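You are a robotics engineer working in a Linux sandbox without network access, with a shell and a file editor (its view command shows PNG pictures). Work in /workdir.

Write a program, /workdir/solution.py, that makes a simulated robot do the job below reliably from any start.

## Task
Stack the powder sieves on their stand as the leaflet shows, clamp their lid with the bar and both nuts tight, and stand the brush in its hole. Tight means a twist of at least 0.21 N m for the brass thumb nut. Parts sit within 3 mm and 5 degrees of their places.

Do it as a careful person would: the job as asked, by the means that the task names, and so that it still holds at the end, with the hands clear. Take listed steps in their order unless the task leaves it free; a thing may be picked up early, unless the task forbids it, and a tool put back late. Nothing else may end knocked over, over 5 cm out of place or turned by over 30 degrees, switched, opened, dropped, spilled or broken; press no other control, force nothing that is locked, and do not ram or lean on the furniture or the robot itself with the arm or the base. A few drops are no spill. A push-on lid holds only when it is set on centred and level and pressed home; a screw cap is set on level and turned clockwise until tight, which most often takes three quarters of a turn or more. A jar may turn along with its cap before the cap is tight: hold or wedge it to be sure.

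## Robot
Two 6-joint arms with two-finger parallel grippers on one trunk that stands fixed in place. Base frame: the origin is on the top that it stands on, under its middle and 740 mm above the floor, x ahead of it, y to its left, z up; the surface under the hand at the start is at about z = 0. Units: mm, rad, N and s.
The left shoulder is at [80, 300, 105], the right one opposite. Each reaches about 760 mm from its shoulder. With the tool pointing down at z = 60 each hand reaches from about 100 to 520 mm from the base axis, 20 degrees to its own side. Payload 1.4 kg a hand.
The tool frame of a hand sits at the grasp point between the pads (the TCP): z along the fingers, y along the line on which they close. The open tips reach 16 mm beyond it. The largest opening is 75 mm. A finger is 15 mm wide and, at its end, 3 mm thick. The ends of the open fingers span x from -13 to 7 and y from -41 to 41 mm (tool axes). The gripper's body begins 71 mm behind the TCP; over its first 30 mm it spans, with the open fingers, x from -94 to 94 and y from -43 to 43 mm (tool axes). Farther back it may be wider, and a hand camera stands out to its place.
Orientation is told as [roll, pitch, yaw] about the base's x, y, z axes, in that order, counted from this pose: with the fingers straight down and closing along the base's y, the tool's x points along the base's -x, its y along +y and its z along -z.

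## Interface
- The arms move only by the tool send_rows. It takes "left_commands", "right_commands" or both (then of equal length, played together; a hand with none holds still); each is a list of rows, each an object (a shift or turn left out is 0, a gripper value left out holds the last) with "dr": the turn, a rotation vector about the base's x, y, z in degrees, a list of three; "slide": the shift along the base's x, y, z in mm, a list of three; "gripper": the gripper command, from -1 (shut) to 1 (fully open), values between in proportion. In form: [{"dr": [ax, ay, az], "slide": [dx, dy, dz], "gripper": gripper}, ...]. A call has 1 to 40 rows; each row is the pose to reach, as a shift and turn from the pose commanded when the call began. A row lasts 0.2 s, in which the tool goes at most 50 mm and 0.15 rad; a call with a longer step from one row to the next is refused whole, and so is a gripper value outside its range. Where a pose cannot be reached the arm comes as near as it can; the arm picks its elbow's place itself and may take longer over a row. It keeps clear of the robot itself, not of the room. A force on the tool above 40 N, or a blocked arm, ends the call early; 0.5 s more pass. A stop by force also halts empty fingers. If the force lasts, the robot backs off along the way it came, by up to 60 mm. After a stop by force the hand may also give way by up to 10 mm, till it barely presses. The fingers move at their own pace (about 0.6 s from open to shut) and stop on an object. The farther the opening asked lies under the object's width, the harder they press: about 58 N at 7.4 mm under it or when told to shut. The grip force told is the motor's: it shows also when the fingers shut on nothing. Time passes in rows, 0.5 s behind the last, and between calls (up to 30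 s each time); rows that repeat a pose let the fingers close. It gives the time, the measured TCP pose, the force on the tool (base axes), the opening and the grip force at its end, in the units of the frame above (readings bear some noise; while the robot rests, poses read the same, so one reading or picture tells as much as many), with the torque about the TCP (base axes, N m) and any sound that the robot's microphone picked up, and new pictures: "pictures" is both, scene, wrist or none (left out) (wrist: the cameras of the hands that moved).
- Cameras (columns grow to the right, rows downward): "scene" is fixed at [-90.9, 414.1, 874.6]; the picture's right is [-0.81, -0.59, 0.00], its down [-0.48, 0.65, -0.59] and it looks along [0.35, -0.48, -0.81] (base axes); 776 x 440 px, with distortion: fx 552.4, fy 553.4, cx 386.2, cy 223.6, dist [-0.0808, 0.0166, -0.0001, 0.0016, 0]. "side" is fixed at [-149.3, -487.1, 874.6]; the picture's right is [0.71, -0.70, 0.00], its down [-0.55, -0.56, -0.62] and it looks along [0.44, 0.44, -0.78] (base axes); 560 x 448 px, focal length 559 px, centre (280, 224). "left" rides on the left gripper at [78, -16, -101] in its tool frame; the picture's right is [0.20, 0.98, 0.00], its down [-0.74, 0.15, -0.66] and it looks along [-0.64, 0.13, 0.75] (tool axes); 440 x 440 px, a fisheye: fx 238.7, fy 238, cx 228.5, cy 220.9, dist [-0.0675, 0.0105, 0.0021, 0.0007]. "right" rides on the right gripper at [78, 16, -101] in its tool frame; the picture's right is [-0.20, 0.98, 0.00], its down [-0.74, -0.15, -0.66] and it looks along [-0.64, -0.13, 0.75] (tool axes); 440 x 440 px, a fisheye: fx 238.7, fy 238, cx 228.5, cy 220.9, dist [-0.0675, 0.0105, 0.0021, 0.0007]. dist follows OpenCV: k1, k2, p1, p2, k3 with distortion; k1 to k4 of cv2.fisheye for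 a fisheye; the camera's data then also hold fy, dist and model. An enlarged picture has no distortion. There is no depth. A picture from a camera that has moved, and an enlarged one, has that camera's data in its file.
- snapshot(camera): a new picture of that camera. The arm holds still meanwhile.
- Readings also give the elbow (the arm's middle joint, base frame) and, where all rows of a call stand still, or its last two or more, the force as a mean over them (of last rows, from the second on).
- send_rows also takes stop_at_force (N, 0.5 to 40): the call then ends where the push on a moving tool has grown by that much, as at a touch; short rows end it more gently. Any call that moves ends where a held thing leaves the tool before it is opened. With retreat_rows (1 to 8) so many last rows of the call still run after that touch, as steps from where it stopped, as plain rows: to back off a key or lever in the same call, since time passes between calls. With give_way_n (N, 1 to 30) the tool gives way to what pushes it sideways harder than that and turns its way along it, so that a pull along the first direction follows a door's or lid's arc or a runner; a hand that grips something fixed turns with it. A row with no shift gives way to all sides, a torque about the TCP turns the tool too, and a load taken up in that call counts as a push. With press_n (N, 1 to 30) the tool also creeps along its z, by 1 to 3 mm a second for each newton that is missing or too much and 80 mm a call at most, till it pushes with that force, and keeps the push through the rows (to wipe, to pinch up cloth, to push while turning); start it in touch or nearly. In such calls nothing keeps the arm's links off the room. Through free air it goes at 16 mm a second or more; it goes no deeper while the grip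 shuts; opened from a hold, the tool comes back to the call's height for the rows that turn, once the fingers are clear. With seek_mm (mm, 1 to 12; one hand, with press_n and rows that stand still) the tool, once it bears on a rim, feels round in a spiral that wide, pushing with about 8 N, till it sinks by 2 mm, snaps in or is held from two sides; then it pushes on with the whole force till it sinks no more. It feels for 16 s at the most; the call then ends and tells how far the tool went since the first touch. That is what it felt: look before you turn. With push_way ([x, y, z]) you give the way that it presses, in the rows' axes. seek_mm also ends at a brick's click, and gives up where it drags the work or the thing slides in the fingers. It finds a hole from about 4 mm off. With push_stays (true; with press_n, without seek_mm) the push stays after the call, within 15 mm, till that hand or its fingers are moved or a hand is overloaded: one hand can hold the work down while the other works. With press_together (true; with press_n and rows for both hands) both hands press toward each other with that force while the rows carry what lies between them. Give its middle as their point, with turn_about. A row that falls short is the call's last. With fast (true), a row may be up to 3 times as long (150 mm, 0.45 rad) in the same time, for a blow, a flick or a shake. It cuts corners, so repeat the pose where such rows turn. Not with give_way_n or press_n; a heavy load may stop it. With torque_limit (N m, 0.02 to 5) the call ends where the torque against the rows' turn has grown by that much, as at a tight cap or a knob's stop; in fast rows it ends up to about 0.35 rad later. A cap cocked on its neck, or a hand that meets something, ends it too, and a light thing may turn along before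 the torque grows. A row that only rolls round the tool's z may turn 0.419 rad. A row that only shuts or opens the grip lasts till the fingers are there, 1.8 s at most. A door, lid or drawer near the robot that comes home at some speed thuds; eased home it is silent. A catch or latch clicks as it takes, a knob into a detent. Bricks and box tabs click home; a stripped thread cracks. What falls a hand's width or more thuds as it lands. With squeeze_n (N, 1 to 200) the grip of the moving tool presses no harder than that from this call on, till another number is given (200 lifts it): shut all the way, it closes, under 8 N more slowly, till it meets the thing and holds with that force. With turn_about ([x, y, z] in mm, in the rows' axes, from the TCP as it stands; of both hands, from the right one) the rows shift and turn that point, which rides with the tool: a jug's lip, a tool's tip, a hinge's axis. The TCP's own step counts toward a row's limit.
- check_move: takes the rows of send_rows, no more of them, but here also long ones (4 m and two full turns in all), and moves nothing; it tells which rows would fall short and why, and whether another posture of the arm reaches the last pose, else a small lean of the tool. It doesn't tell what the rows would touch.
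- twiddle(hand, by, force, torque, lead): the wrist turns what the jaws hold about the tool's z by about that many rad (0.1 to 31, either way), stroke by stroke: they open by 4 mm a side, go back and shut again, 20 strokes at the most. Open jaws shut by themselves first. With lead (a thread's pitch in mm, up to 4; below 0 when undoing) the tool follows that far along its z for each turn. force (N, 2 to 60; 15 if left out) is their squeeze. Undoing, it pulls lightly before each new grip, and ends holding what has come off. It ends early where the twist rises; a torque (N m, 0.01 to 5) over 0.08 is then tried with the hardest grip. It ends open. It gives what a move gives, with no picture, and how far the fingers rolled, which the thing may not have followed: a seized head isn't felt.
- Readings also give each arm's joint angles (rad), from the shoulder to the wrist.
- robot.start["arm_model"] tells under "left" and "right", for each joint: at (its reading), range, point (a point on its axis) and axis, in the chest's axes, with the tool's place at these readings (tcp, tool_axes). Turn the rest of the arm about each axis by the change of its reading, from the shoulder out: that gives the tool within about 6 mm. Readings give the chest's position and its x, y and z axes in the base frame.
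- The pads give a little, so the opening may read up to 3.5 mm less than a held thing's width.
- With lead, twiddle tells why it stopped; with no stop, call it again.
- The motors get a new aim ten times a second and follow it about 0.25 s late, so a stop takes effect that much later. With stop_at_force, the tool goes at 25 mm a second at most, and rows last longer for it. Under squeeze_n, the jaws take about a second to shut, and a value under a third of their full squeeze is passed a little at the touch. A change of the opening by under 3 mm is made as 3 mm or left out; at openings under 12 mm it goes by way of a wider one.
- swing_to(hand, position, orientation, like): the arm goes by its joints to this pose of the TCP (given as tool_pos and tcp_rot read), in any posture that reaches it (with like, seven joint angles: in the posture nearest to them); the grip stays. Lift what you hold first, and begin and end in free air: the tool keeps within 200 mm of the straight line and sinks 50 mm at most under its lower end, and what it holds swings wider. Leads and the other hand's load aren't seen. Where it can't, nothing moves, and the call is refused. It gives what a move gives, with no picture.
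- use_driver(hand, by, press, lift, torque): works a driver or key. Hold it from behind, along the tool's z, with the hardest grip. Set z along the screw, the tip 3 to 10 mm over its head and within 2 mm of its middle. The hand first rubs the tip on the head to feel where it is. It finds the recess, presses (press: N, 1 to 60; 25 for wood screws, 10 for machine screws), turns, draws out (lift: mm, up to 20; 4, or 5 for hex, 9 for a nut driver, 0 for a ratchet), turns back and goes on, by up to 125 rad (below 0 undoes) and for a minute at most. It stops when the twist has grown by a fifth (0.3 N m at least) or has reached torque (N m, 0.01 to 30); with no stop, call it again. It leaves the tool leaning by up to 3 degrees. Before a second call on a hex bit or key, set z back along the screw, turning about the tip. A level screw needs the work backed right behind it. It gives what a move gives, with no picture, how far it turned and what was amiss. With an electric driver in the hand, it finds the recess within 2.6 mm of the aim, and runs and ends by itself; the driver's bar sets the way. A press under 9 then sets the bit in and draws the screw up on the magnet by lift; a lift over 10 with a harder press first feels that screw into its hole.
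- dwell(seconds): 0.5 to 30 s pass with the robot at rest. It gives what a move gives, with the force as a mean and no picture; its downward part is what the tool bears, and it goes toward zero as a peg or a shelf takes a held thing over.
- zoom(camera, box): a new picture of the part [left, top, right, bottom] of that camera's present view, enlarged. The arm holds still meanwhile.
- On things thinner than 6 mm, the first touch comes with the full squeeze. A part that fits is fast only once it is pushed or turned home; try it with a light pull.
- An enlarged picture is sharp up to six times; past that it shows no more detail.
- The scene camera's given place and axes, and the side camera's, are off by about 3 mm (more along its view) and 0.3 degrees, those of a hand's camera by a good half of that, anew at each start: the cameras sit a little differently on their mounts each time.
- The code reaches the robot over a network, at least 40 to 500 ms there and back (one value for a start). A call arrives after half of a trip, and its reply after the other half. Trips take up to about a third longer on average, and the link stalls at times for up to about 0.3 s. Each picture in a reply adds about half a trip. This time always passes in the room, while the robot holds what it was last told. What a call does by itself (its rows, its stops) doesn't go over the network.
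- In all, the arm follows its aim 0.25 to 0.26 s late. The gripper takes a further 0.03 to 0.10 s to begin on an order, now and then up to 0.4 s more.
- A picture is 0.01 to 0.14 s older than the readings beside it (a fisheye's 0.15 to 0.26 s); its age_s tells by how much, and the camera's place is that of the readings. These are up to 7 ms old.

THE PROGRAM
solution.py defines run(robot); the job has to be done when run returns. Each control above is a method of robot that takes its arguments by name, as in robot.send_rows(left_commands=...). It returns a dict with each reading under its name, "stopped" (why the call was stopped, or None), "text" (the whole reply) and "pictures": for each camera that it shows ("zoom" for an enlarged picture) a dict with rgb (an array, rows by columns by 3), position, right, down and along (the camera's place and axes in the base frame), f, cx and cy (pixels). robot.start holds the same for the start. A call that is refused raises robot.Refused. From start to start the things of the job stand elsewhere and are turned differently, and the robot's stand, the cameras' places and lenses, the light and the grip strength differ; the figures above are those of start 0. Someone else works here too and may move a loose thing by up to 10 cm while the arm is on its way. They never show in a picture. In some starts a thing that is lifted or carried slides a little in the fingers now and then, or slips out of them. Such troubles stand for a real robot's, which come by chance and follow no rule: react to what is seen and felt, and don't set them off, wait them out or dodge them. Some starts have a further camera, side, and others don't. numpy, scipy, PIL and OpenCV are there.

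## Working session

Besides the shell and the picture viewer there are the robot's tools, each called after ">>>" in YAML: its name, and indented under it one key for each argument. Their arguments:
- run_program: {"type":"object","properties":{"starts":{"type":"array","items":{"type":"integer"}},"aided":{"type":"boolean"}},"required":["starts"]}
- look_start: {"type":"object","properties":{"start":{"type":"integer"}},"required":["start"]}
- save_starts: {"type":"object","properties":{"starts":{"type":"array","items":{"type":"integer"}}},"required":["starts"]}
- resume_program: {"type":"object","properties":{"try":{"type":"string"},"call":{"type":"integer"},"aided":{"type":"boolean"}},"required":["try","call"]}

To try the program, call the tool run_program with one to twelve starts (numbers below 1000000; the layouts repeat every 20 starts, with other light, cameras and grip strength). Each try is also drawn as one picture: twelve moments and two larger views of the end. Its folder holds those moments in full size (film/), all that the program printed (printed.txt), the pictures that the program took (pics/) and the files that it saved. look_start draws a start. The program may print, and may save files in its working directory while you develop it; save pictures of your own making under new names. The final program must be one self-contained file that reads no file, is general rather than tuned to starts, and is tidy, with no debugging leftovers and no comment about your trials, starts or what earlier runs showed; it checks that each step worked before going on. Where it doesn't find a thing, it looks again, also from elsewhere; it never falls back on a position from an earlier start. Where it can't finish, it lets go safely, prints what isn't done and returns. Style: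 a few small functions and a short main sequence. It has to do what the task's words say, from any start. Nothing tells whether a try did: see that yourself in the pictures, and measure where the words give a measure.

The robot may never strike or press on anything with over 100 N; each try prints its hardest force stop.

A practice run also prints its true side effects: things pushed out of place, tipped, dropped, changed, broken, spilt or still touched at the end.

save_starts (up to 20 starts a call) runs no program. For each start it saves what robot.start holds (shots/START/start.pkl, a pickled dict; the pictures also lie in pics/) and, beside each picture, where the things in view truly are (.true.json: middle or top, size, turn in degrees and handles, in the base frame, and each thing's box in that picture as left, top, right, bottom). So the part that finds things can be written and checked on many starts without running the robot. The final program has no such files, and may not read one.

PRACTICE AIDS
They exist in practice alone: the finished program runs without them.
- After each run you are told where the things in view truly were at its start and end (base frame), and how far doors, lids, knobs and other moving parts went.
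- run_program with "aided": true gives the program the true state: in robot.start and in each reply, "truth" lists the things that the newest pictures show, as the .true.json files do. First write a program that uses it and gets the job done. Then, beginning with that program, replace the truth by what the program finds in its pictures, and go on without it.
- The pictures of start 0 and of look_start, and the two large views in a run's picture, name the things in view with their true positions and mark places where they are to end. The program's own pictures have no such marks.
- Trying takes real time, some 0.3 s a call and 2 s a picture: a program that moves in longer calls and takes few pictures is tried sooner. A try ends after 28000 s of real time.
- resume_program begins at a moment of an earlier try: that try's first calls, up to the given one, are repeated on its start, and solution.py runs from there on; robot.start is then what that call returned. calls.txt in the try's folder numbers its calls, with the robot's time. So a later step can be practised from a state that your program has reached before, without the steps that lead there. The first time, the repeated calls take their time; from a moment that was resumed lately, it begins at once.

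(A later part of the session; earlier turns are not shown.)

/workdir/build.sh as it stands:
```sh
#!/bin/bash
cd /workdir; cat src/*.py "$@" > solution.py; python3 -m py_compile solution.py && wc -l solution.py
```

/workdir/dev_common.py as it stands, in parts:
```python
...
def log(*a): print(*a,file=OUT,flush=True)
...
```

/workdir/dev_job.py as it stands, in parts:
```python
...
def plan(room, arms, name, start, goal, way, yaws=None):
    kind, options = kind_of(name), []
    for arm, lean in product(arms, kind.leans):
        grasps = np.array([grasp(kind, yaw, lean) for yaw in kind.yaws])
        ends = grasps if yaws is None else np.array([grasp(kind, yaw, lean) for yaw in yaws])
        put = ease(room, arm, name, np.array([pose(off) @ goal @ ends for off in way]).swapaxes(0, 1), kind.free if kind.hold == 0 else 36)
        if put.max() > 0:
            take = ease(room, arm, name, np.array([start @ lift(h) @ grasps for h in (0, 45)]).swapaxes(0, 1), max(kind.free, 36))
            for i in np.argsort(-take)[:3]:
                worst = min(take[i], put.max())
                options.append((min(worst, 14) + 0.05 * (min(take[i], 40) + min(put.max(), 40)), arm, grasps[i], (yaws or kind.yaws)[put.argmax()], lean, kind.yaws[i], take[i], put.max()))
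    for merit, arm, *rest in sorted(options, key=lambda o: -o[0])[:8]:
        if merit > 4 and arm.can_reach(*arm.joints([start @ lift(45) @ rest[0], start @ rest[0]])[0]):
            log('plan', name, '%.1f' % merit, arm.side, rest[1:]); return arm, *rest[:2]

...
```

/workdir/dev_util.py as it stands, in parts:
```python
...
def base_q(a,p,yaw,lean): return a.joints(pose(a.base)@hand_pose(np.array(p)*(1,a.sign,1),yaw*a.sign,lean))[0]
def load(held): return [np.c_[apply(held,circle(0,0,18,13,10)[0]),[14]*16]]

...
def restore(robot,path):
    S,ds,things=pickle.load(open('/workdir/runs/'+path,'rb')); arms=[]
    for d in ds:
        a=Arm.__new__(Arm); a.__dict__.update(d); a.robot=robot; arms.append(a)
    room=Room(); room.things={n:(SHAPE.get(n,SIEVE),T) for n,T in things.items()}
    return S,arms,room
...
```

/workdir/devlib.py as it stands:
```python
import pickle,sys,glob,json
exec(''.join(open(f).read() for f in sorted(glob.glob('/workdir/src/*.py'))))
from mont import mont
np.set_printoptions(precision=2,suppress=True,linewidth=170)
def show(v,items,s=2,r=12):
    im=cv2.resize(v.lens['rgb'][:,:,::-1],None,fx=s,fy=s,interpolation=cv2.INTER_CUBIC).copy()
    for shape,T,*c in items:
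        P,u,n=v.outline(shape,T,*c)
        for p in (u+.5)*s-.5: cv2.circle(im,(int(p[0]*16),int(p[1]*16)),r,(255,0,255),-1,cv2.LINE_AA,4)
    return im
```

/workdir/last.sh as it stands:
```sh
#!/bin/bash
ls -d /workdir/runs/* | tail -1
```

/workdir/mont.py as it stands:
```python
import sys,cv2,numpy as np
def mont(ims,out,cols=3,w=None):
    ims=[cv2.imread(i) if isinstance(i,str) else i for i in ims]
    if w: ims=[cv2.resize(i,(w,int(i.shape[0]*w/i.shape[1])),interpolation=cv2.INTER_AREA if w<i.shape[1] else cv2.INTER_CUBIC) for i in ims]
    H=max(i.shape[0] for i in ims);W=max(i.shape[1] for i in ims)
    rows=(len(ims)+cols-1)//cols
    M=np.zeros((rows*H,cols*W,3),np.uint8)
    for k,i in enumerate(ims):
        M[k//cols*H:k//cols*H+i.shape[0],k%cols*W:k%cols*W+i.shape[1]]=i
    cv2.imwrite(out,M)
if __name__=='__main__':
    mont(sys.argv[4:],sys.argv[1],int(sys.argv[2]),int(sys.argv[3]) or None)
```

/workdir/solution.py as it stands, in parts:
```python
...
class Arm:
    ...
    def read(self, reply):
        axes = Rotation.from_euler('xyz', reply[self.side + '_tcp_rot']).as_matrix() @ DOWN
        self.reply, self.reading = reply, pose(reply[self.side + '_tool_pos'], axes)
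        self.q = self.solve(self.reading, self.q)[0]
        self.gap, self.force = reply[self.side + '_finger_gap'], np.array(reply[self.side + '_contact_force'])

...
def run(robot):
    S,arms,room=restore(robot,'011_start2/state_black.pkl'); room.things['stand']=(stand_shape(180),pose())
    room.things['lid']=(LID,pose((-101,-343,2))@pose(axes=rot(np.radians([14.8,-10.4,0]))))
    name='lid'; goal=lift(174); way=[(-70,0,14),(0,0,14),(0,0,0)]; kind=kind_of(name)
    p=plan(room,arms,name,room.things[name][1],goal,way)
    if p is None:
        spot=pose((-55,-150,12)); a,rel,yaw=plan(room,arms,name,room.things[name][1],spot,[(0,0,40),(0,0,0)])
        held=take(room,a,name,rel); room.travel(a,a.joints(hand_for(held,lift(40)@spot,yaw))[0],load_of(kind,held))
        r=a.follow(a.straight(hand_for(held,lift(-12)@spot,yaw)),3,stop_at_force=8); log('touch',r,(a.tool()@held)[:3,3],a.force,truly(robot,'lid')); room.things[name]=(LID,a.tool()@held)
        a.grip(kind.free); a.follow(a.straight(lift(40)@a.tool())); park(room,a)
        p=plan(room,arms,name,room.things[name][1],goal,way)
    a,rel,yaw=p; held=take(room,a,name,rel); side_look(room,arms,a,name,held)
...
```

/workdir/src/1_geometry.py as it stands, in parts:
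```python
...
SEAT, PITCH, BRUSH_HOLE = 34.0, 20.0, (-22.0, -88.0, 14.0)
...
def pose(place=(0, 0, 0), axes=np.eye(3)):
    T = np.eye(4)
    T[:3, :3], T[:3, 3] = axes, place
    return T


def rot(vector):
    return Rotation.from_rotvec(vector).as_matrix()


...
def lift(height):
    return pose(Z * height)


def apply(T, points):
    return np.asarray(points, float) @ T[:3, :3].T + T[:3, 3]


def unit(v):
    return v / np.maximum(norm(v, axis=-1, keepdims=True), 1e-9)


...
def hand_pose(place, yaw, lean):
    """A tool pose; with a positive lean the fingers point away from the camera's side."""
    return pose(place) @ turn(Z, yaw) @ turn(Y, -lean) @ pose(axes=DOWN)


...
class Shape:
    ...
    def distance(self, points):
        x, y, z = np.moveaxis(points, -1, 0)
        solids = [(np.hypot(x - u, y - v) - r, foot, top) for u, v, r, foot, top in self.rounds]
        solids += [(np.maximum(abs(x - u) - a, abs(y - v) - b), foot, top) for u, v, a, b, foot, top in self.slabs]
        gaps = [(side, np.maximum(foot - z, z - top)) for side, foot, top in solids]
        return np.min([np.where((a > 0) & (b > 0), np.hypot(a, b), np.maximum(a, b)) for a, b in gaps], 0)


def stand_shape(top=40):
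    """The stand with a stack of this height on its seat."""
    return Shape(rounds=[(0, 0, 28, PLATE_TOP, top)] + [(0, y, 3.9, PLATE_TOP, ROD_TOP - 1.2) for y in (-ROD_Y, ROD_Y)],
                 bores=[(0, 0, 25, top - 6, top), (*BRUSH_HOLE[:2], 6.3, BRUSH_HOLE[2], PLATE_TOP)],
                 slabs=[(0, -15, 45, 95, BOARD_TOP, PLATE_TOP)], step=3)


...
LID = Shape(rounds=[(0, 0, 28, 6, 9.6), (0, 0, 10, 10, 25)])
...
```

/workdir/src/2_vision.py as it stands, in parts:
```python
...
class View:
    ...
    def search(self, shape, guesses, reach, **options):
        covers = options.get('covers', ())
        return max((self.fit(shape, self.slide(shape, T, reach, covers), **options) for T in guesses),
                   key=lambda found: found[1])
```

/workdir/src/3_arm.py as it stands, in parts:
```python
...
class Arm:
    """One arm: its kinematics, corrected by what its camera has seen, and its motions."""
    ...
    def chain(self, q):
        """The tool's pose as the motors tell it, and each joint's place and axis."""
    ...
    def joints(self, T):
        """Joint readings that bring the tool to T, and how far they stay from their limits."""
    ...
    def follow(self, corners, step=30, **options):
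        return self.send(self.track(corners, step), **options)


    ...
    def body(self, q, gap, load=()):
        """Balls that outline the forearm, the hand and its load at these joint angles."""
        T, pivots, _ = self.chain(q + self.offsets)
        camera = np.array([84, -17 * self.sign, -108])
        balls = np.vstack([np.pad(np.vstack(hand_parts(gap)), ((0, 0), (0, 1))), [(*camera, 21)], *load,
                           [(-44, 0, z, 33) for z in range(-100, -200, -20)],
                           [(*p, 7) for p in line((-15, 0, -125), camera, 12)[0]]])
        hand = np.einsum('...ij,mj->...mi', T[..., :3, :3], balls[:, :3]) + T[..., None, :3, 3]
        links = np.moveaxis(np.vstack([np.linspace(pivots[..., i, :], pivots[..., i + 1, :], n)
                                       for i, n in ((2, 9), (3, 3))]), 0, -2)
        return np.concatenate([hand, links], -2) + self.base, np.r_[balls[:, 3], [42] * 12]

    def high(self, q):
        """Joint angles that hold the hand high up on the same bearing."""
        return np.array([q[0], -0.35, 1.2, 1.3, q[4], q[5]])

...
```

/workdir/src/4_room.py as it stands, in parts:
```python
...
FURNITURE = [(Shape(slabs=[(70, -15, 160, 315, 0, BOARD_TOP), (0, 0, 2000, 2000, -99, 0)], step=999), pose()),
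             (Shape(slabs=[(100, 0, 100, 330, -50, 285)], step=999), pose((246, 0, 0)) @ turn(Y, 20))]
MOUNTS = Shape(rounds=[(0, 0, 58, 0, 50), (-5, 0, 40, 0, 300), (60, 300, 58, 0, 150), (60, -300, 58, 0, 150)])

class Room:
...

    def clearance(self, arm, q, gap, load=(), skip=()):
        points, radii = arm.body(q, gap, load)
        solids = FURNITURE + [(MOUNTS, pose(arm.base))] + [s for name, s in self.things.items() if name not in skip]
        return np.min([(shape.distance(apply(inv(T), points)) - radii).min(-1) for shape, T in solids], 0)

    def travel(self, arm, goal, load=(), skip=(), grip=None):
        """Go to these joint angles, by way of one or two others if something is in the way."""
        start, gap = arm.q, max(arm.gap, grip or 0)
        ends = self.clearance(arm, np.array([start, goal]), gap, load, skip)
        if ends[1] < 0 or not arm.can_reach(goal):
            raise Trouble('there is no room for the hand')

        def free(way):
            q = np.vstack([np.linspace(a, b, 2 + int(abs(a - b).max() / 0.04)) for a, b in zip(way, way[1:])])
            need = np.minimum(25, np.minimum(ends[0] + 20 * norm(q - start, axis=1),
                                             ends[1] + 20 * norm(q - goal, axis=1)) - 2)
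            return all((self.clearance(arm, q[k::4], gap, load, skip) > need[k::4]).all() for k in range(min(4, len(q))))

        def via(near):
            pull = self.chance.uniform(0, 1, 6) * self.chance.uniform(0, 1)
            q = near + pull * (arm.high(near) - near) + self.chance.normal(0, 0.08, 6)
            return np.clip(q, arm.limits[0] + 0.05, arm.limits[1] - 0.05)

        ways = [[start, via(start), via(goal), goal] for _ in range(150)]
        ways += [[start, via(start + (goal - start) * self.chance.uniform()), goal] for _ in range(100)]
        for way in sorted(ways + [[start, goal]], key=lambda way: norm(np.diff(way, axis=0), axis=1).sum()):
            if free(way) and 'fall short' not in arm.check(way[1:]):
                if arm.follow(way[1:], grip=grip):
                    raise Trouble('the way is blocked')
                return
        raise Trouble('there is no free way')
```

>>> resume_program:
  try: "011_start2"
  call: 430
  aided: true

```text
start 2: the program crashed; ended at 467 s after 0 calls; force stops 0; side effects: none; picture: runs/014_start2/film.png
truly, at the start (base frame, mm): steel sieve pan middle [208.0, -171.0, 25.0], turned 29.0 degrees; white powder sieve middle [155.0, 148.0, 13.0], turned 101.0 degrees; blue powder sieve middle [335.0, -288.0, 25.0], turned -66.0 degrees; yellow powder sieve middle [361.0, 337.0, 21.0], turned -82.0 degrees; green powder sieve middle [340.0, -160.0, 25.0], turned -90.0 degrees; red powder sieve middle [230.0, 269.0, 25.0], turned 81.0 degrees; black powder sieve middle [441.0, 20.0, 25.0], turned 86.0 degrees; sieve lid middle [181.0, -320.0, 20.0], turned -70.0 degrees; clamp bar middle [420.0, 220.0, 28.0], turned -90.0 degrees; sieve brush middle [420.0, -258.0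, 61.0], turned -90.0 degrees; brass thumb nut middle [402.0, -124.0, 20.0], turned 89.0 degrees; brass thumb nut middle [493.0, -53.0, 20.0], turned -63.0 degrees; cream work board middle [350.0, 10.0, 17.0], turned -90.0 degrees; sieve stand middle [280.0, 10.0, 117.0], turned -90.0 degrees; divider middle [315.0, -600.0, 34.0], turned 0.0 degrees; slotted block middle [315.0, -600.0, 10.0], turned 0.0 degrees
truly, at the end (base frame, mm): steel sieve pan middle [280.0, 25.0, 47.0], turned 44.0 degrees; white powder sieve middle [280.0, 25.0, 67.0], turned 121.0 degrees; blue powder sieve middle [281.0, 25.0, 87.0], turned -29.0 degrees; yellow powder sieve middle [280.0, 25.0, 107.0], turned -145.0 degrees; green powder sieve middle [280.0, 25.0, 127.0], turned -74.0 degrees; red powder sieve middle [280.0, 26.0, 147.0], turned 34.0 degrees; black powder sieve middle [279.0, 26.0, 167.0], turned 118.0 degrees; sieve lid middle [181.0, -320.0, 20.0], turned -70.0 degrees; clamp bar middle [420.0, 220.0, 28.0], turned -90.0 degrees; sieve brush middle [420.0, -258.0, 61.0], turned -90.0 degrees; brass thumb nut middle [402.0, -124.0, 20.0], turned 89.0 degrees; brass thumb nut middle [493.0, -53.0, 20.0], turned -63.0 degrees; divider middle [315.0, -600.0, 34.0], turned 0.0 degrees; slotted block middle [315.0, -600.0, 10.0], turned 0.0 degrees; sieve stand middle [280.0, 10.0, 117.0], turned -90.0 degrees
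Traceback (most recent call last):
  File "solution.py", line 663, in run
    p=plan(room,arms,name,room.things[name][1],goal,way)
  File "solution.py", line 616, in plan
    put = ease(room, arm, name, np.array([pose(off) @ goal @ ends for off in way]).swapaxes(0, 1), kind.free if kind.hold == 0 else 36)
  File "solution.py", line 604, in ease
    q, margin = arm.joints(poses)
                ~~~~~~~~~~^^^^^^^
  File "solution.py", line 350, in joints
    q[..., 5] = np.clip(-difference(T, self.chain(q)[0])[..., 5] * -self.axes[5, 2], -2, 2)
                         ~~~~~~~~~~^^^^^^^^^^^^^^^^^^^^^
  File "solution.py", line 60, in difference
    rotvec(A[..., :3, :3] @ np.swapaxes(B[..., :3, :3], -1, -2))], -1)
    ~~~~~~^^^^^^^^^^^^^^^^^^^^^^^^^^^^^^^^^^^^^^^^^^^^^^^^^^^^^^
  File "solution.py", line 38, in rotvec
    return Rotation.from_matrix(axes).as_rotvec()
           ~~~~~~~~~~~~~~~~~~~~^^^^^^
  File "scipy/spatial/transform/_rotation.pyx", line 1128, in scipy.spatial.transform._rotation.Rotation.from_matrix
ValueError: Expected `matrix` to have shape (3, 3) or (N, 3, 3), got (24, 3, 3, 3)
```

```bash
cd /workdir; R=$(./last.sh); echo $R; cut -c1-250 $R/log.txt; python3 mont.py v/a.png 4 420 $(ls $R/o*.jpg | tail -12)
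```

```text
/workdir/runs/014_start2ls: cannot access '/workdir/runs/014_start2/o*.jpg': No such file or directory
Traceback (most recent call last):
  File "/workdir/mont.py", line 12, in <module>
    mont(sys.argv[4:],sys.argv[1],int(sys.argv[2]),int(sys.argv[3]) or None)
    ~~~~^^^^^^^^^^^^^^^^^^^^^^^^^^^^^^^^^^^^^^^^^^^^^^^^^^^^^^^^^^^^^^^^^^^^
  File "/workdir/mont.py", line 5, in mont
    H=max(i.shape[0] for i in ims);W=max(i.shape[1] for i in ims)
ValueError: max() iterable argument is empty
```

View /workdir/v/a.png

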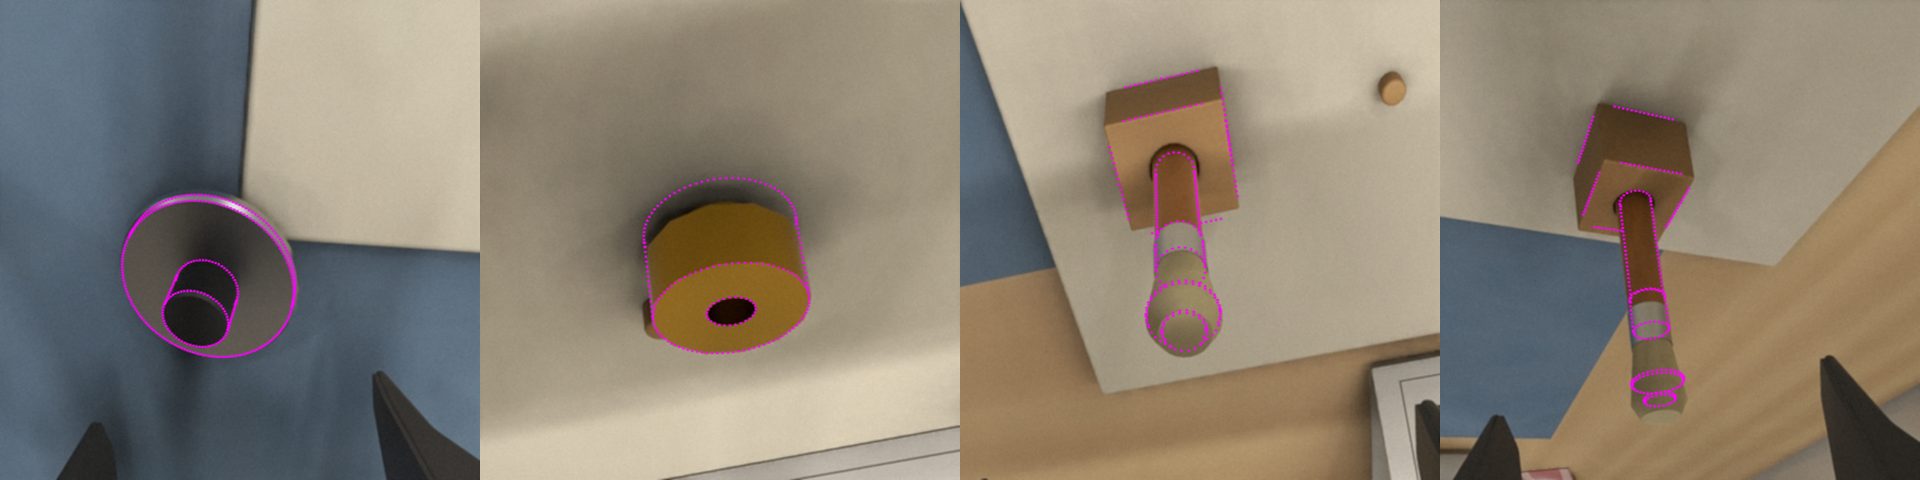

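```bash
cd /workdir && python3 - <<'E'
s=open('src/1_geometry.py').read()
s=s.replace("    return Rotation.from_matrix(axes).as_rotvec()","    return Rotation.from_matrix(np.reshape(axes, (-1, 3, 3))).as_rotvec().reshape(np.shape(axes)[:-1])")
open('src/1_geometry.py','w').write(s)
E
./build.sh dev_common.py dev_util.py dev_job.py dev_exp.py; mkdir -p /tmp/w && cd /tmp/w && cat > t.py <<'E'
exec(open('/workdir/solution.py').read())
import time
class R:
    def check_move(s,**k): return {'text':''}
S,arms,room=restore(R(),'011_start2/state_black.pkl'); room.things['stand']=(stand_shape(180),pose())
room.things['lid']=(LID,pose((-101,-343,2))@pose(axes=rot(np.radians([14.8,-10.4,0]))))
for name,goal,way in (('lid',lift(174),[(-70,0,14),(0,0,14),(0,0,0)]),('lid',pose((-55,-150,12)),[(0,0,40),(0,0,0)]),('bar',lift(200),[(0,0,32),(0,0,0)]),('brush',pose(BRUSH_HOLE),[(0,0,32),(0,0,0)]),('nut1',pose((0,-55,208)),[(0,0,22),(0,0,0)])):
    t=time.time(); p=plan(room,arms,name,room.things[name][1],goal,way); log(name,p is not None,time.time()-t)
E
python3 t.py; cat log.txt
```

```text
690 solution.py
plan lid 13.0 right [90, 25, -120, np.float64(16.86731044578123), np.float64(11.60382544559522)]
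lid True 0.6072084903717041
plan lid 15.8 right [0, 5, -120, np.float64(17.023506774009036), np.float64(19.412741612215942)]
lid True 0.7583732604980469
plan bar 14.9 left [-90, 30, -90, np.float64(13.302860875614503), np.float64(18.712017064618884)]
bar True 0.3141138553619385
plan brush 17.5 right [75, 52, 45, np.float64(47.67429439747337), np.float64(29.17429439747336)]
brush True 0.386641263961792
plan nut1 10.0 right [45, 30, 15, np.float64(8.30384757729358), np.float64(26.10122603823358)]
nut1 True 0.5923366546630859
```

>>> resume_program:
  try: "011_start2"
  call: 430
  aided: true

```text
start 2: the program crashed; ended at 481 s after 12 calls; force stops 0; side effects: none; picture: runs/015_start2/film.png
truly, at the start (base frame, mm): steel sieve pan middle [208.0, -171.0, 25.0], turned 29.0 degrees; white powder sieve middle [155.0, 148.0, 13.0], turned 101.0 degrees; blue powder sieve middle [335.0, -288.0, 25.0], turned -66.0 degrees; yellow powder sieve middle [361.0, 337.0, 21.0], turned -82.0 degrees; green powder sieve middle [340.0, -160.0, 25.0], turned -90.0 degrees; red powder sieve middle [230.0, 269.0, 25.0], turned 81.0 degrees; black powder sieve middle [441.0, 20.0, 25.0], turned 86.0 degrees; sieve lid middle [181.0, -320.0, 20.0], turned -70.0 degrees; clamp bar middle [420.0, 220.0, 28.0], turned -90.0 degrees; sieve brush middle [420.0, -258.0, 61.0], turned -90.0 degrees; brass thumb nut middle [402.0, -124.0, 20.0], turned 89.0 degrees; brass thumb nut middle [493.0, -53.0, 20.0], turned -63.0 degrees; cream work board middle [350.0, 10.0, 17.0], turned -90.0 degrees; sieve stand middle [280.0, 10.0, 117.0], turned -90.0 degrees; divider middle [315.0, -600.0, 34.0], turned 0.0 degrees; slotted block middle [315.0, -600.0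, 10.0], turned 0.0 degrees
truly, at the end (base frame, mm): steel sieve pan middle [280.0, 25.0, 47.0], turned 44.0 degrees; white powder sieve middle [280.0, 25.0, 67.0], turned 121.0 degrees; blue powder sieve middle [281.0, 25.0, 87.0], turned -29.0 degrees; yellow powder sieve middle [280.0, 25.0, 107.0], turned -145.0 degrees; green powder sieve middle [280.0, 25.0, 127.0], turned -74.0 degrees; red powder sieve middle [280.0, 26.0, 147.0], turned 34.0 degrees; black powder sieve middle [279.0, 26.0, 167.0], turned 118.0 degrees; sieve lid middle [181.0, -320.0, 20.0], turned -70.0 degrees; clamp bar middle [420.0, 220.0, 28.0], turned -90.0 degrees; sieve brush middle [420.0, -258.0, 61.0], turned -90.0 degrees; brass thumb nut middle [402.0, -124.0, 20.0], turned 89.0 degrees; brass thumb nut middle [493.0, -53.0, 20.0], turned -63.0 degrees; divider middle [315.0, -600.0, 34.0], turned 0.0 degrees; slotted block middle [315.0, -600.0, 10.0], turned 0.0 degrees; sieve stand middle [280.0, 10.0, 117.0], turned -90.0 degrees; cream work board middle [350.0, 10.0, 17.0], turned -90.0 degrees
Traceback (most recent call last):
  File "solution.py", line 670, in run
    a,rel,yaw=p; held=take(room,a,name,rel); side_look(room,arms,a,name,held)
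                      ~~~~^^^^^^^^^^^^^^^^^
  File "solution.py", line 643, in take
    arm.settle(P @ lift(h) @ rel, 1.0); P = see(arm, name, P, 15, (15, .15))
    ~~~~~~~~~~^^^^^^^^^^^^^^^^^^^^^^^^
  File "solution.py", line 423, in settle
    raise Trouble('the way is blocked')
<run_path>.Trouble: the way is blocked
```

```bash
cd /workdir; R=$(./last.sh); echo $R; cut -c1-250 $R/log.txt; python3 mont.py v/a.png 4 420 $(ls $R/o*.jpg | grep -v stand | tail -12)
```

```text
/workdir/runs/015_start2
plan lid 13.0 right [90, 25, -120, np.float64(16.86731044578123), np.float64(11.60382544559522)]
  see lid [-3.7   1.2   2.67  0.07  0.23 -0.74] 0.68 at [-105.15 -342.43    4.19]
```

View /workdir/v/a.png

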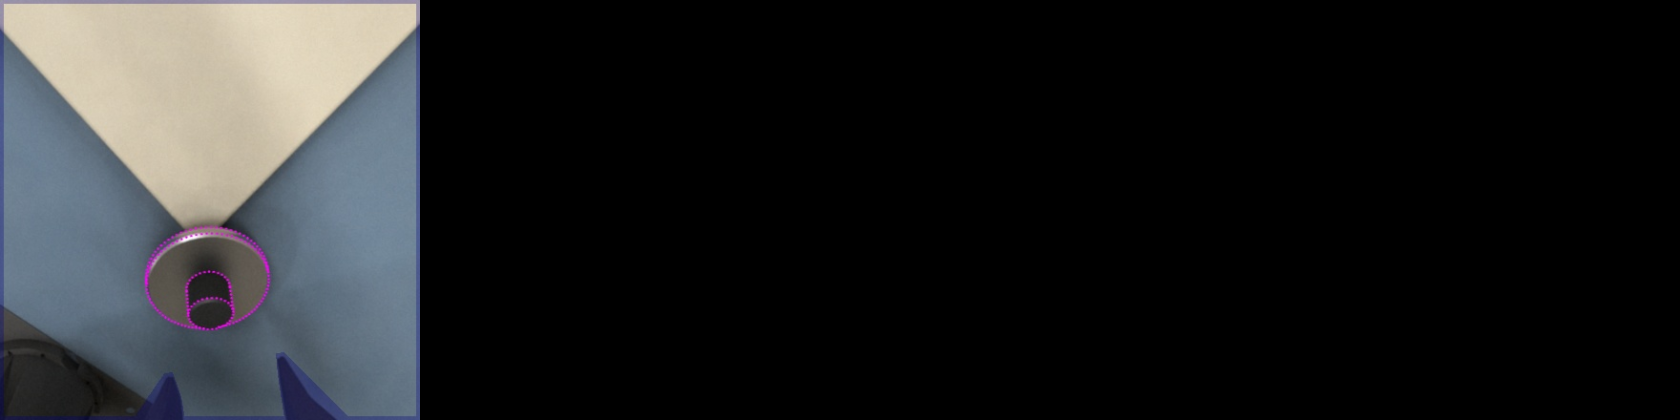

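```bash
cd /workdir && cp dev_exp.py dev_exp_lidbar.py && cat > dev_exp.py <<'E'
import re
def run(robot):
    arms=[Arm(robot,s) for s in('left','right')]; rng=np.random.default_rng(1); D=[]
    for a in arms: a.base=np.zeros(3); a.follow([base_q(a,(395,300,165),0,8),base_q(a,(300,380,280),10,35)])
    for n in range(900):
        a=arms[n%2]; pole=n%3==0
        c=np.array([0,0,0.]) if pole else np.array([60,300*a.sign,0.]); az=rng.uniform(-60,80)*a.sign if pole else rng.uniform(-100,70)*a.sign
        w=np.array([np.cos(np.radians(az)),np.sin(np.radians(az)),0]); z=rng.choice([18,30,60,120]); yaw=rng.uniform(-180,180); lean=rng.uniform(0,40)
        T=np.array([hand_pose(c+w*r+Z*z,yaw,lean) for r in np.arange(260,40,-6)]); q,m=a.joints(T)
        k=int(np.argmax(m<.01)) if (m<.01).any() else len(m)
        if k<8: continue
        rows=a.rows(list(a.chain(np.array([a.high(q[0])]))[0])+list(T[:k]))
        t=robot.check_move(**{a.side+'_commands':rows})['text']
        f=re.search(r'\(row (\d+): ([^;]*)',t); D.append((a.side,q[:k],int(f[1])-2 if f else None,f[2] if f else ''))
        if len(D)>260: break
    pickle.dump(D,open('self.pkl','wb'))
    from collections import Counter; log(Counter((d[3],d[2] is not None and d[2]>0) for d in D))
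E
./build.sh dev_common.py dev_util.py dev_job.py dev_exp.py
```

```text
675 solution.py
```

>>> run_program:
  starts: [2]

```text
start 2: the program ran to its end; ended at 32 s after 263 calls; force stops 0; side effects: none; picture: runs/016_start2/film.png
truly, at the start (base frame, mm): steel sieve pan middle [208.0, -171.0, 25.0], turned 29.0 degrees; white powder sieve middle [155.0, 148.0, 13.0], turned 101.0 degrees; blue powder sieve middle [335.0, -288.0, 25.0], turned -66.0 degrees; yellow powder sieve middle [361.0, 337.0, 21.0], turned -82.0 degrees; green powder sieve middle [340.0, -160.0, 25.0], turned -90.0 degrees; red powder sieve middle [230.0, 269.0, 25.0], turned 81.0 degrees; black powder sieve middle [441.0, 20.0, 25.0], turned 86.0 degrees; sieve lid middle [181.0, -320.0, 20.0], turned -70.0 degrees; clamp bar middle [420.0, 220.0, 28.0], turned -90.0 degrees; sieve brush middle [420.0, -258.0, 61.0], turned -90.0 degrees; brass thumb nut middle [402.0, -124.0, 20.0], turned 89.0 degrees; brass thumb nut middle [493.0, -53.0, 20.0], turned -63.0 degrees; cream work board middle [350.0, 10.0, 17.0], turned -90.0 degrees; sieve stand middle [280.0, 10.0, 117.0], turned -90.0 degrees; divider middle [315.0, -600.0, 34.0], turned 0.0 degrees; slotted block middle [315.0, -600.0, 10.0], turned 0.0 degrees
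truly, at the end (base frame, mm): steel sieve pan middle [208.0, -171.0, 25.0], turned 29.0 degrees; white powder sieve middle [155.0, 148.0, 13.0], turned 101.0 degrees; blue powder sieve middle [335.0, -288.0, 25.0], turned -66.0 degrees; yellow powder sieve middle [361.0, 337.0, 21.0], turned -82.0 degrees; green powder sieve middle [340.0, -160.0, 25.0], turned -90.0 degrees; red powder sieve middle [230.0, 269.0, 25.0], turned 81.0 degrees; black powder sieve middle [441.0, 20.0, 25.0], turned 86.0 degrees; sieve lid middle [181.0, -320.0, 20.0], turned -70.0 degrees; clamp bar middle [420.0, 220.0, 28.0], turned -90.0 degrees; sieve brush middle [420.0, -258.0, 61.0], turned -90.0 degrees; brass thumb nut middle [402.0, -124.0, 20.0], turned 89.0 degrees; brass thumb nut middle [493.0, -53.0, 20.0], turned -63.0 degrees; divider middle [315.0, -600.0, 34.0], turned 0.0 degrees; slotted block middle [315.0, -600.0, 10.0], turned 0.0 degrees; sieve stand middle [280.0, 10.0, 117.0], turned -90.0 degrees
```

```bash
cd /workdir && R=$(./last.sh); cat $R/log.txt; cat > t10.py <<E
from devlib import *
class R: start=pickle.load(open('shots/2/start.pkl','rb'))
arms={s:Arm(R,s) for s in('left','right')}
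D=pickle.load(open('$R/self.pkl','rb'))
def seg(P,a,b):
    t=np.clip((P-a)@(b-a)/((b-a)@(b-a)),0,1); return norm(P-a-t[:,None]*(b-a),axis=1)
def feats(a,q):
    a.base=np.zeros(3); P,r=a.body(q,75); P,r=P[:-12],r[:-12]; piv=a.chain(q)[1]
    b=a.pivots[0]
    f=[(seg(P,b*[1,1,0],b*[1,1,0]+Z*60)-r).min(),(seg(P,piv[1],piv[2])-r).min(),(seg(P,np.zeros(3),Z*40)-r).min(),(seg(P,Z*40,np.array([-30,0,300.]))-r).min()]
    return np.array(f)
for s,q,k,why in D:
    if k is not None and k>0: print(s[0],feats(arms[s],q[k]).round(),why[10:40])
F=np.array([feats(arms[s],qq) for s,q,k,why in D for qq in q[:k if k is None else max(k,0)]]); print('free min',F.min(0))
E
python3 t10.py | awk 'NR%2==0 || /free/' | head -70
```

```text
Counter({("the arm would meet the robot's body", True): 184, ('', False): 34, ('joint 4 at its end (1 is at the shoulder)', False): 26, ("the arm would meet the robot's body", False): 14, ('joint 4, 5 at its end (1 is at the shoulder)', False): 2, ('joint 5 at its end (1 is at the shoulder)', False): 1})
r [ 71.  39. 341. 340.] uld meet the robot's body
l [ 64.  44. 344. 339.] uld meet the robot's body
l [ 63.  47. 332. 329.] uld meet the robot's body
l [132. 100.  48.  35.] uld meet the robot's body
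l [ 68.  49. 157. 152.] uld meet the robot's body
r [ 77.  43. 190. 167.] uld meet the robot's body
r [ 99.  95. 179. 179.] uld meet the robot's body
r [ 70.  47. 238. 233.] uld meet the robot's body
r [242. 196.  51.  38.] uld meet the robot's body
r [ 77.  45. 266. 221.] uld meet the robot's body
r [206. 180.  46.  41.] uld meet the robot's body
r [ 80.  47. 221. 167.] uld meet the robot's body
l [ 97.  39. 111.  80.] uld meet the robot's body
l [206. 169.  48.  19.] uld meet the robot's body
l [212. 175.  65.   7.] uld meet the robot's body
l [ 79.  46. 355. 344.] uld meet the robot's body
r [ 69.  42. 144. 142.] uld meet the robot's body
l [ 77.  43. 226. 177.] uld meet the robot's body
l [ 80.  47. 326. 291.] uld meet the robot's body
l [105.  29. 250. 228.] uld meet the robot's body
r [ 81.  28. 215. 164.] uld meet the robot's body
l [174. 154.  42.  31.] uld meet the robot's body
l [ 76.  42. 224. 208.] uld meet the robot's body
l [201. 159.  76.   2.] uld meet the robot's body
r [237. 197.  50.  42.] uld meet the robot's body
l [194. 176.  46.  43.] uld meet the robot's body
r [ 71.  39. 369. 364.] uld meet the robot's body
l [229. 184.  80.  11.] uld meet the robot's body
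r [194. 168.  50.  17.] uld meet the robot's body
l [246. 225.  51.  28.] uld meet the robot's body
l [102.  67.  47.  28.] uld meet the robot's body
l [ 85.  54. 136. 105.] uld meet the robot's body
r [ 72.  42. 362. 359.] uld meet the robot's body
l [ 67.  51. 177. 171.] uld meet the robot's body
r [ 81.  46. 279. 268.] uld meet the robot's body
l [242. 215.  53.  22.] uld meet the robot's body
l [ 66.  46. 244. 239.] uld meet the robot's body
r [ 65.  43. 286. 282.] uld meet the robot's body
r [ 69.  42. 170. 161.] uld meet the robot's body
r [ 80.  41. 274. 259.] uld meet the robot's body
l [ 89.  72. 395. 394.] uld meet the robot's body
r [235. 188.  67.   5.] uld meet the robot's body
r [ 74.  36. 123. 120.] uld meet the robot's body
r [ 54.  54. 178. 166.] uld meet the robot's body
l [ 83.  37. 172. 170.] uld meet the robot's body
r [ 53.  32. 227. 226.] uld meet the robot's body
l [222. 177.  78.  20.] uld meet the robot's body
r [235. 192.  69.   1.] uld meet the robot's body
l [ 78.  56. 130. 118.] uld meet the robot's body
l [ 80.  44. 177. 160.] uld meet the robot's body
r [ 50.  57. 318. 318.] uld meet the robot's body
r [ 77.  38. 259. 258.] uld meet the robot's body
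l [ 54.  37. 197. 195.] uld meet the robot's body
r [ 77.  40. 196. 194.] uld meet the robot's body
r [ 75.  41. 269. 220.] uld meet the robot's body
r [ 71.  43. 229. 217.] uld meet the robot's body
l [269. 239.  50.  24.] uld meet the robot's body
r [139. 121.  53.  29.] uld meet the robot's body
r [ 61.  46. 307. 307.] uld meet the robot's body
r [ 82.  64. 329. 327.] uld meet the robot's body
l [ 72.  44. 250. 211.] uld meet the robot's body
l [ 63.  38. 184. 183.] uld meet the robot's body
r [ 68.  47. 327. 325.] uld meet the robot's body
r [274. 176.  67.  25.] uld meet the robot's body
r [ 74.  44. 259. 232.] uld meet the robot's body
l [ 65.  43. 367. 366.] uld meet the robot's body
r [281. 232. 120.   3.] uld meet the robot's body
r [ 75.  41. 364. 359.] uld meet the robot's body
r [ 50.  45. 271. 265.] uld meet the robot's body
l [217. 193.  47.  20.] uld meet the robot's body
```

```bash
cd /workdir
python3 - <<'E'
s=open('src/4_room.py').read()
s=s.replace("(0, 0, 58, 0, 50), (-5, 0, 40, 0, 300), (60, 300, 58, 0, 150), (60, -300, 58, 0, 150)","(0, 0, 50, 0, 50), (-8, 0, 42, 0, 130), (-50, 0, 45, 0, 300),\n                       (60, 300, 58, 0, 110), (60, -300, 58, 0, 110)")
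s=s.replace("""        return np.min([(shape.distance(apply(inv(T), points)) - radii).min(-1) for shape, T in solids], 0)
""","""        gaps = [(shape.distance(apply(inv(T), points)) - radii).min(-1) for shape, T in solids]
        shoulder, elbow = np.split(arm.chain(q + arm.offsets)[1][..., 1:3, :] + arm.base, 2, -2)
        hand, bone = points[..., :-12, :] - shoulder, unit(elbow - shoulder)
        aside = norm(hand - np.maximum((hand * bone).sum(-1, keepdims=True), 0) * bone, axis=-1)
        return np.min(gaps + [(aside - radii[:-12] - 48).min(-1)], 0)
""")
open('src/4_room.py','w').write(s)
s=open('dev_exp_lidbar.py').read()
s=s.replace("way=[(-70,0,14),(0,0,14),(0,0,0)]","way=[(-70,0,14),(0,0,14),(-35,0,14),(0,0,0)]")
open('dev_exp.py','w').write(s)
s=open('dev_common.py').read()
s+='''_send=Arm.send
def _logged(self,*a,**k):
    r=_send(self,*a,**k)
    if r: log('  STOP',self.side,r,[l for l in self.reply['text'].split('\\n') if not l.startswith(('left_','right_','chest','clock'))])
    return r
Arm.send=_logged
'''
open('dev_common.py','w').write(s)
E
./build.sh dev_common.py dev_util.py dev_job.py dev_exp.py; cd /tmp/w; python3 t.py; cat log.txt
```

```text
701 solution.py
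plan lid 10.2 right [90, 25, -105, np.float64(9.183983290215728), np.float64(11.60382544559522)]
lid True 0.5635695457458496
plan lid 15.7 right [0, 5, -75, np.float64(14.467290272254779), np.float64(19.412741612215942)]
lid True 0.6603171825408936
plan bar 14.9 left [-90, 30, -90, np.float64(13.302860875614503), np.float64(18.712017064618884)]
bar True 0.244384765625
plan brush 17.5 right [75, 52, 45, np.float64(47.67429439747337), np.float64(29.17429439747336)]
brush True 0.3315746784210205
plan nut1 10.0 right [45, 30, 15, np.float64(8.30384757729358), np.float64(26.10122603823358)]
nut1 True 0.5107853412628174
```

>>> resume_program:
  try: "011_start2"
  call: 430
  aided: true

```text
start 2: the program crashed; ended at 475 s after 8 calls; force stops 0; side effects: none; picture: runs/017_start2/film.png
truly, at the start (base frame, mm): steel sieve pan middle [208.0, -171.0, 25.0], turned 29.0 degrees; white powder sieve middle [155.0, 148.0, 13.0], turned 101.0 degrees; blue powder sieve middle [335.0, -288.0, 25.0], turned -66.0 degrees; yellow powder sieve middle [361.0, 337.0, 21.0], turned -82.0 degrees; green powder sieve middle [340.0, -160.0, 25.0], turned -90.0 degrees; red powder sieve middle [230.0, 269.0, 25.0], turned 81.0 degrees; black powder sieve middle [441.0, 20.0, 25.0], turned 86.0 degrees; sieve lid middle [181.0, -320.0, 20.0], turned -70.0 degrees; clamp bar middle [420.0, 220.0, 28.0], turned -90.0 degrees; sieve brush middle [420.0, -258.0, 61.0], turned -90.0 degrees; brass thumb nut middle [402.0, -124.0, 20.0], turned 89.0 degrees; brass thumb nut middle [493.0, -53.0, 20.0], turned -63.0 degrees; cream work board middle [350.0, 10.0, 17.0], turned -90.0 degrees; sieve stand middle [280.0, 10.0, 117.0], turned -90.0 degrees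; divider middle [315.0, -600.0, 34.0], turned 0.0 degrees; slotted block middle [315.0, -600.0, 10.0], turned 0.0 degrees
truly, at the end (base frame, mm): steel sieve pan middle [280.0, 25.0, 47.0], turned 44.0 degrees; white powder sieve middle [280.0, 25.0, 67.0], turned 121.0 degrees; blue powder sieve middle [281.0, 25.0, 87.0], turned -29.0 degrees; yellow powder sieve middle [280.0, 25.0, 107.0], turned -145.0 degrees; green powder sieve middle [280.0, 25.0, 127.0], turned -74.0 degrees; red powder sieve middle [280.0, 26.0, 147.0], turned 34.0 degrees; black powder sieve middle [279.0, 26.0, 167.0], turned 118.0 degrees; sieve lid middle [181.0, -320.0, 20.0], turned -70.0 degrees; clamp bar middle [420.0, 220.0, 28.0], turned -90.0 degrees; sieve brush middle [420.0, -258.0, 61.0], turned -90.0 degrees; brass thumb nut middle [402.0, -124.0, 20.0], turned 89.0 degrees; brass thumb nut middle [493.0, -53.0, 20.0], turned -63.0 degrees; divider middle [315.0, -600.0, 34.0], turned 0.0 degrees; slotted block middle [315.0, -600.0, 10.0], turned 0.0 degrees; sieve stand middle [280.0, 10.0, 117.0], turned -90.0 degrees; cream work board middle [350.0, 10.0, 17.0], turned -90.0 degrees
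Traceback (most recent call last):
  File "solution.py", line 681, in run
    a,rel,yaw=p; held=take(room,a,name,rel); side_look(room,arms,a,name,held)
                      ~~~~^^^^^^^^^^^^^^^^^
  File "solution.py", line 654, in take
    arm.settle(P @ lift(h) @ rel, 1.0); P = see(arm, name, P, 15, (15, .15))
    ~~~~~~~~~~^^^^^^^^^^^^^^^^^^^^^^^^
  File "solution.py", line 423, in settle
    raise Trouble('the way is blocked')
<run_path>.Trouble: the way is blocked
```

```bash
cd /workdir; R=$(./last.sh); echo $R; cut -c1-250 $R/log.txt; python3 mont.py v/a.png 4 400 $(ls $R/o*.jpg | grep -v stand | tail -12)
```

```text
/workdir/runs/017_start2
plan lid 10.2 right [90, 25, -105, np.float64(9.183983290215728), np.float64(11.60382544559522)]
  see lid [-3.19  1.13  2.77  0.22 -0.15 -0.63] 0.68 at [-104.66 -342.53    4.35]
  STOP right fell short ["right hand out of reach, approached as far as the arm can: row 1 (row 1: the arm would meet the robot's body; short by 17.0 mm and 0.017 rad)", "right joints allow a turn about the tool's z of: [0.0, 0.0]"]
```

```bash
cd /workdir && python3 - <<'E'
s=open('src/4_room.py').read()
a=s.index('    def clearance'); b=s.index('    def travel')
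s=s[:a]+'''    def clearance(self, arm, q, gap, load=(), skip=()):
        """The least room between the arm at these joint angles and anything else, its own upper arm included."""
        points, radii, _ = arm.body(q + arm.offsets, gap, load)
        solids = FURNITURE + [thing for name, thing in self.things.items() if name not in skip]
        gaps = [shape.distance(apply(inv(T), points + arm.base)) for shape, T in solids]
        points, _, pivots = arm.body(q, gap, load)
        hand, bone = points - pivots[..., 1:2, :], unit(pivots[..., 2:3, :] - pivots[..., 1:2, :])
        aside = norm(hand - np.maximum((hand * bone).sum(-1, keepdims=True), 0) * bone, axis=-1) - 52
        aside[..., -12:] = np.inf
        return (np.min(gaps + [aside, MOUNTS.distance(points)], 0) - radii).min(-1)

'''+s[b:]
open('src/4_room.py','w').write(s)
s=open('src/3_arm.py').read()
s=s.replace("T, pivots, _ = self.chain(q + self.offsets)","T, pivots, _ = self.chain(q)").replace("-2) + self.base, np.r_[balls[:, 3], [42] * 12]","-2), np.r_[balls[:, 3], [42] * 12], pivots")
open('src/3_arm.py','w').write(s)
s=open('dev_job.py').read()
s=s.replace("if merit > 4 and","if merit > 9 and")
open('dev_job.py','w').write(s)
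E
./build.sh dev_common.py dev_util.py dev_job.py dev_exp.py; cd /tmp/w; python3 t.py; cat log.txt
```

```text
703 solution.py
lid False 0.5777018070220947
plan lid 11.5 right [0, 5, -60, np.float64(10.01715364627968), np.float64(19.412741612215942)]
lid True 0.6904888153076172
plan bar 14.9 left [-90, 30, -90, np.float64(13.302860875614503), np.float64(18.712017064618884)]
bar True 0.25281691551208496
plan brush 17.5 right [75, 52, 45, np.float64(47.67429439747337), np.float64(29.17429439747336)]
brush True 0.34645891189575195
plan nut1 10.0 right [45, 30, 15, np.float64(8.30384757729358), np.float64(26.10122603823358)]
nut1 True 0.5462055206298828
```

>>> resume_program:
  try: "011_start2"
  call: 430
  aided: true

```text
start 2: the program ran to its end; ended at 611 s after 153 calls; force stops 0; side effects: none; picture: runs/018_start2/film.png
truly, at the start (base frame, mm): steel sieve pan middle [208.0, -171.0, 25.0], turned 29.0 degrees; white powder sieve middle [155.0, 148.0, 13.0], turned 101.0 degrees; blue powder sieve middle [335.0, -288.0, 25.0], turned -66.0 degrees; yellow powder sieve middle [361.0, 337.0, 21.0], turned -82.0 degrees; green powder sieve middle [340.0, -160.0, 25.0], turned -90.0 degrees; red powder sieve middle [230.0, 269.0, 25.0], turned 81.0 degrees; black powder sieve middle [441.0, 20.0, 25.0], turned 86.0 degrees; sieve lid middle [181.0, -320.0, 20.0], turned -70.0 degrees; clamp bar middle [420.0, 220.0, 28.0], turned -90.0 degrees; sieve brush middle [420.0, -258.0, 61.0], turned -90.0 degrees; brass thumb nut middle [402.0, -124.0, 20.0], turned 89.0 degrees; brass thumb nut middle [493.0, -53.0, 20.0], turned -63.0 degrees; cream work board middle [350.0, 10.0, 17.0], turned -90.0 degrees; sieve stand middle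 [280.0, 10.0, 117.0], turned -90.0 degrees; divider middle [315.0, -600.0, 34.0], turned 0.0 degrees; slotted block middle [315.0, -600.0, 10.0], turned 0.0 degrees
truly, at the end (base frame, mm): steel sieve pan middle [280.0, 25.0, 47.0], turned 44.0 degrees; white powder sieve middle [280.0, 25.0, 67.0], turned 121.0 degrees; blue powder sieve middle [281.0, 25.0, 87.0], turned -29.0 degrees; yellow powder sieve middle [280.0, 25.0, 107.0], turned -145.0 degrees; green powder sieve middle [280.0, 25.0, 127.0], turned -74.0 degrees; red powder sieve middle [279.0, 25.0, 147.0], turned 34.0 degrees; black powder sieve middle [278.0, 25.0, 167.0], turned 118.0 degrees; sieve lid middle [278.0, 26.0, 187.0], turned -10.0 degrees; clamp bar middle [280.0, 33.0, 227.0], turned -89.0 degrees; sieve brush middle [420.0, -258.0, 61.0], turned -90.0 degrees; brass thumb nut middle [402.0, -124.0, 20.0], turned 89.0 degrees; brass thumb nut middle [493.0, -53.0, 20.0], turned -63.0 degrees; divider middle [315.0, -600.0, 34.0], turned 0.0 degrees; slotted block middle [315.0, -600.0, 10.0], turned 0.0 degrees; sieve stand middle [280.0, 10.0, 117.0], turned -90.0 degrees
```

```bash
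cd /workdir; R=$(./last.sh); echo $R; cut -c1-250 $R/log.txt; python3 mont.py v/a.png 4 400 $(ls $R/o*.jpg | grep -v stand | tail -12)
```

```text
/workdir/runs/018_start2
plan lid 11.5 right [0, 5, -60, np.float64(10.01715364627968), np.float64(19.412741612215942)]
  see lid [-1.58  0.96 -0.23  1.47 -0.75  0.16] 0.62 at [-102.53 -341.98    1.75]
  see lid [-0.43 -0.97  0.03 -0.41  0.15  0.02] 0.59 at [-102.93 -342.91    1.43]
  gap 18.5
  see lid [-0.96  0.87  1.54 -1.38  1.76 -0.1 ] 0.51 at [-102.52 -343.12   42.19]
  STOP right stopped in row 19 (right hand): the force on the tool changed by as much as was asked; the commanded pose now lies on the row's line, as far along as the tool got ["right joints allow a turn about the tool's z of: [1.222, -2.967]", "stop
touch stopped in row 19 (right hand): the force on the tool changed by as much as was asked; the commanded pose now lies on the row's line, as far along as the tool got [ -56.69 -148.      8.43] [-2.4 -3.6  1.1] [([225.0, -123.0, 25.0], 1, -12.0)]
plan lid 12.9 right [90, 25, 30, np.float64(14.13873060241427), np.float64(11.60382544559522)]
  see lid [ 4.45  3.13 -2.7   1.6  -1.96  0.23] 0.68 at [ -57.2  -142.7     5.52]
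  see lid [-1.78 -2.64  4.13  0.14 -0.15 -0.53] 0.62 at [ -55.74 -145.56    9.62]
  gap 18.5
  see lid [-0.45 -1.22 -0.17 -0.21 -0.25 -0.31] 0.58 at [ -55.21 -145.4    49.11]
  stand right [-1.17  3.01 -0.18  0.68 -0.02  0.17] 0.65 0.64
  stand right [-0.56  2.75 -0.1   0.75 -0.12  0.08] 0.66 0.64
  stand right [-0.91  1.24  1.53  0.72  0.38 -0.03] 0.61 0.67
  see lid [ 0.22  0.27 -0.32  0.28  0.06  0.09] 0.54 at [ -0.51   1.03 187.48]
 down [-1.05 -0.29  1.48  0.16 -0.74 60.02] [1.7 2.5 9. ] [([279.0, 23.0, 193.0], 1, -12.0)]
[([278.0, 26.0, 187.0], 0, -10.0)]
SAVED lid 558.7
plan bar 14.9 left [-90, 30, -90, np.float64(13.302860875614503), np.float64(17.70384757729331)]
  see bar [-3.14 -1.48 -7.03  0.04 -0.79 -0.42] 0.71 at [136.86 193.52  16.97]
  see bar [ 0.55  1.03  1.54  0.64 -1.88  0.27] 0.77 at [137.39 194.54  18.52]
  gap 23.3
  see bar [ 1.98 -3.52 -2.13 -0.48 -4.97 -0.35] 0.67 at [140.08 190.03  54.81]
  stand left [ 0.18 -0.07 -1.03 -0.44 -0.28 -0.09] 0.58 0.63
  see bar [-0.03  0.12  0.07 -0.02  0.93 -0.01] 0.58 at [ -1.34  -2.53 238.32]
  stand left [ 1.27  0.64 -1.12 -0.87 -0.38  0.15] 0.62 0.63
  see bar [-0.07 -0.12 -0.01 -0.16  1.17 -0.14] 0.58 at [ -0.17   2.92 228.79]
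 down None [-0.15  0.02 18.98 -0.16 -0.1  -0.02] [ 3.7 -1.9  6.4] [([280.0, 34.0, 227.0], 5, -89.0)] [([280.0, 10.0, 117.0], 0, -90.0)]
  STOP left stopped in row 6 (left hand): the force on the tool changed by as much as was asked; the commanded pose now lies on the row's line, as far along as the tool got ["left joints allow a turn about the tool's z of: [1.396, -2.793]", "stopped 
 down stopped in row 6 (left hand): the force on the tool changed by as much as was asked; the commanded pose now lies on the row's line, as far along as the tool got [ 0.68  0.11 18.48 -1.16 -1.15  0.08] [-1.3  0.3  0.5] [([280.0, 34.0, 227.0], 4, -
  STOP left stopped in row 3 (left hand): the force on the tool changed by as much as was asked; the commanded pose now lies on the row's line, as far along as the tool got ["left joints allow a turn about the tool's z of: [1.396, -2.793]", "stopped 
 down stopped in row 3 (left hand): the force on the tool changed by as much as was asked; the commanded pose now lies on the row's line, as far along as the tool got [ 1.42 -0.63 18.47 -1.55 -1.32  0.07] [-4.3  2.3 -4.4] [([280.0, 33.0, 227.0], 3, -
[([280.0, 33.0, 227.0], 0, -89.0)]
SAVED bar 611.3
```

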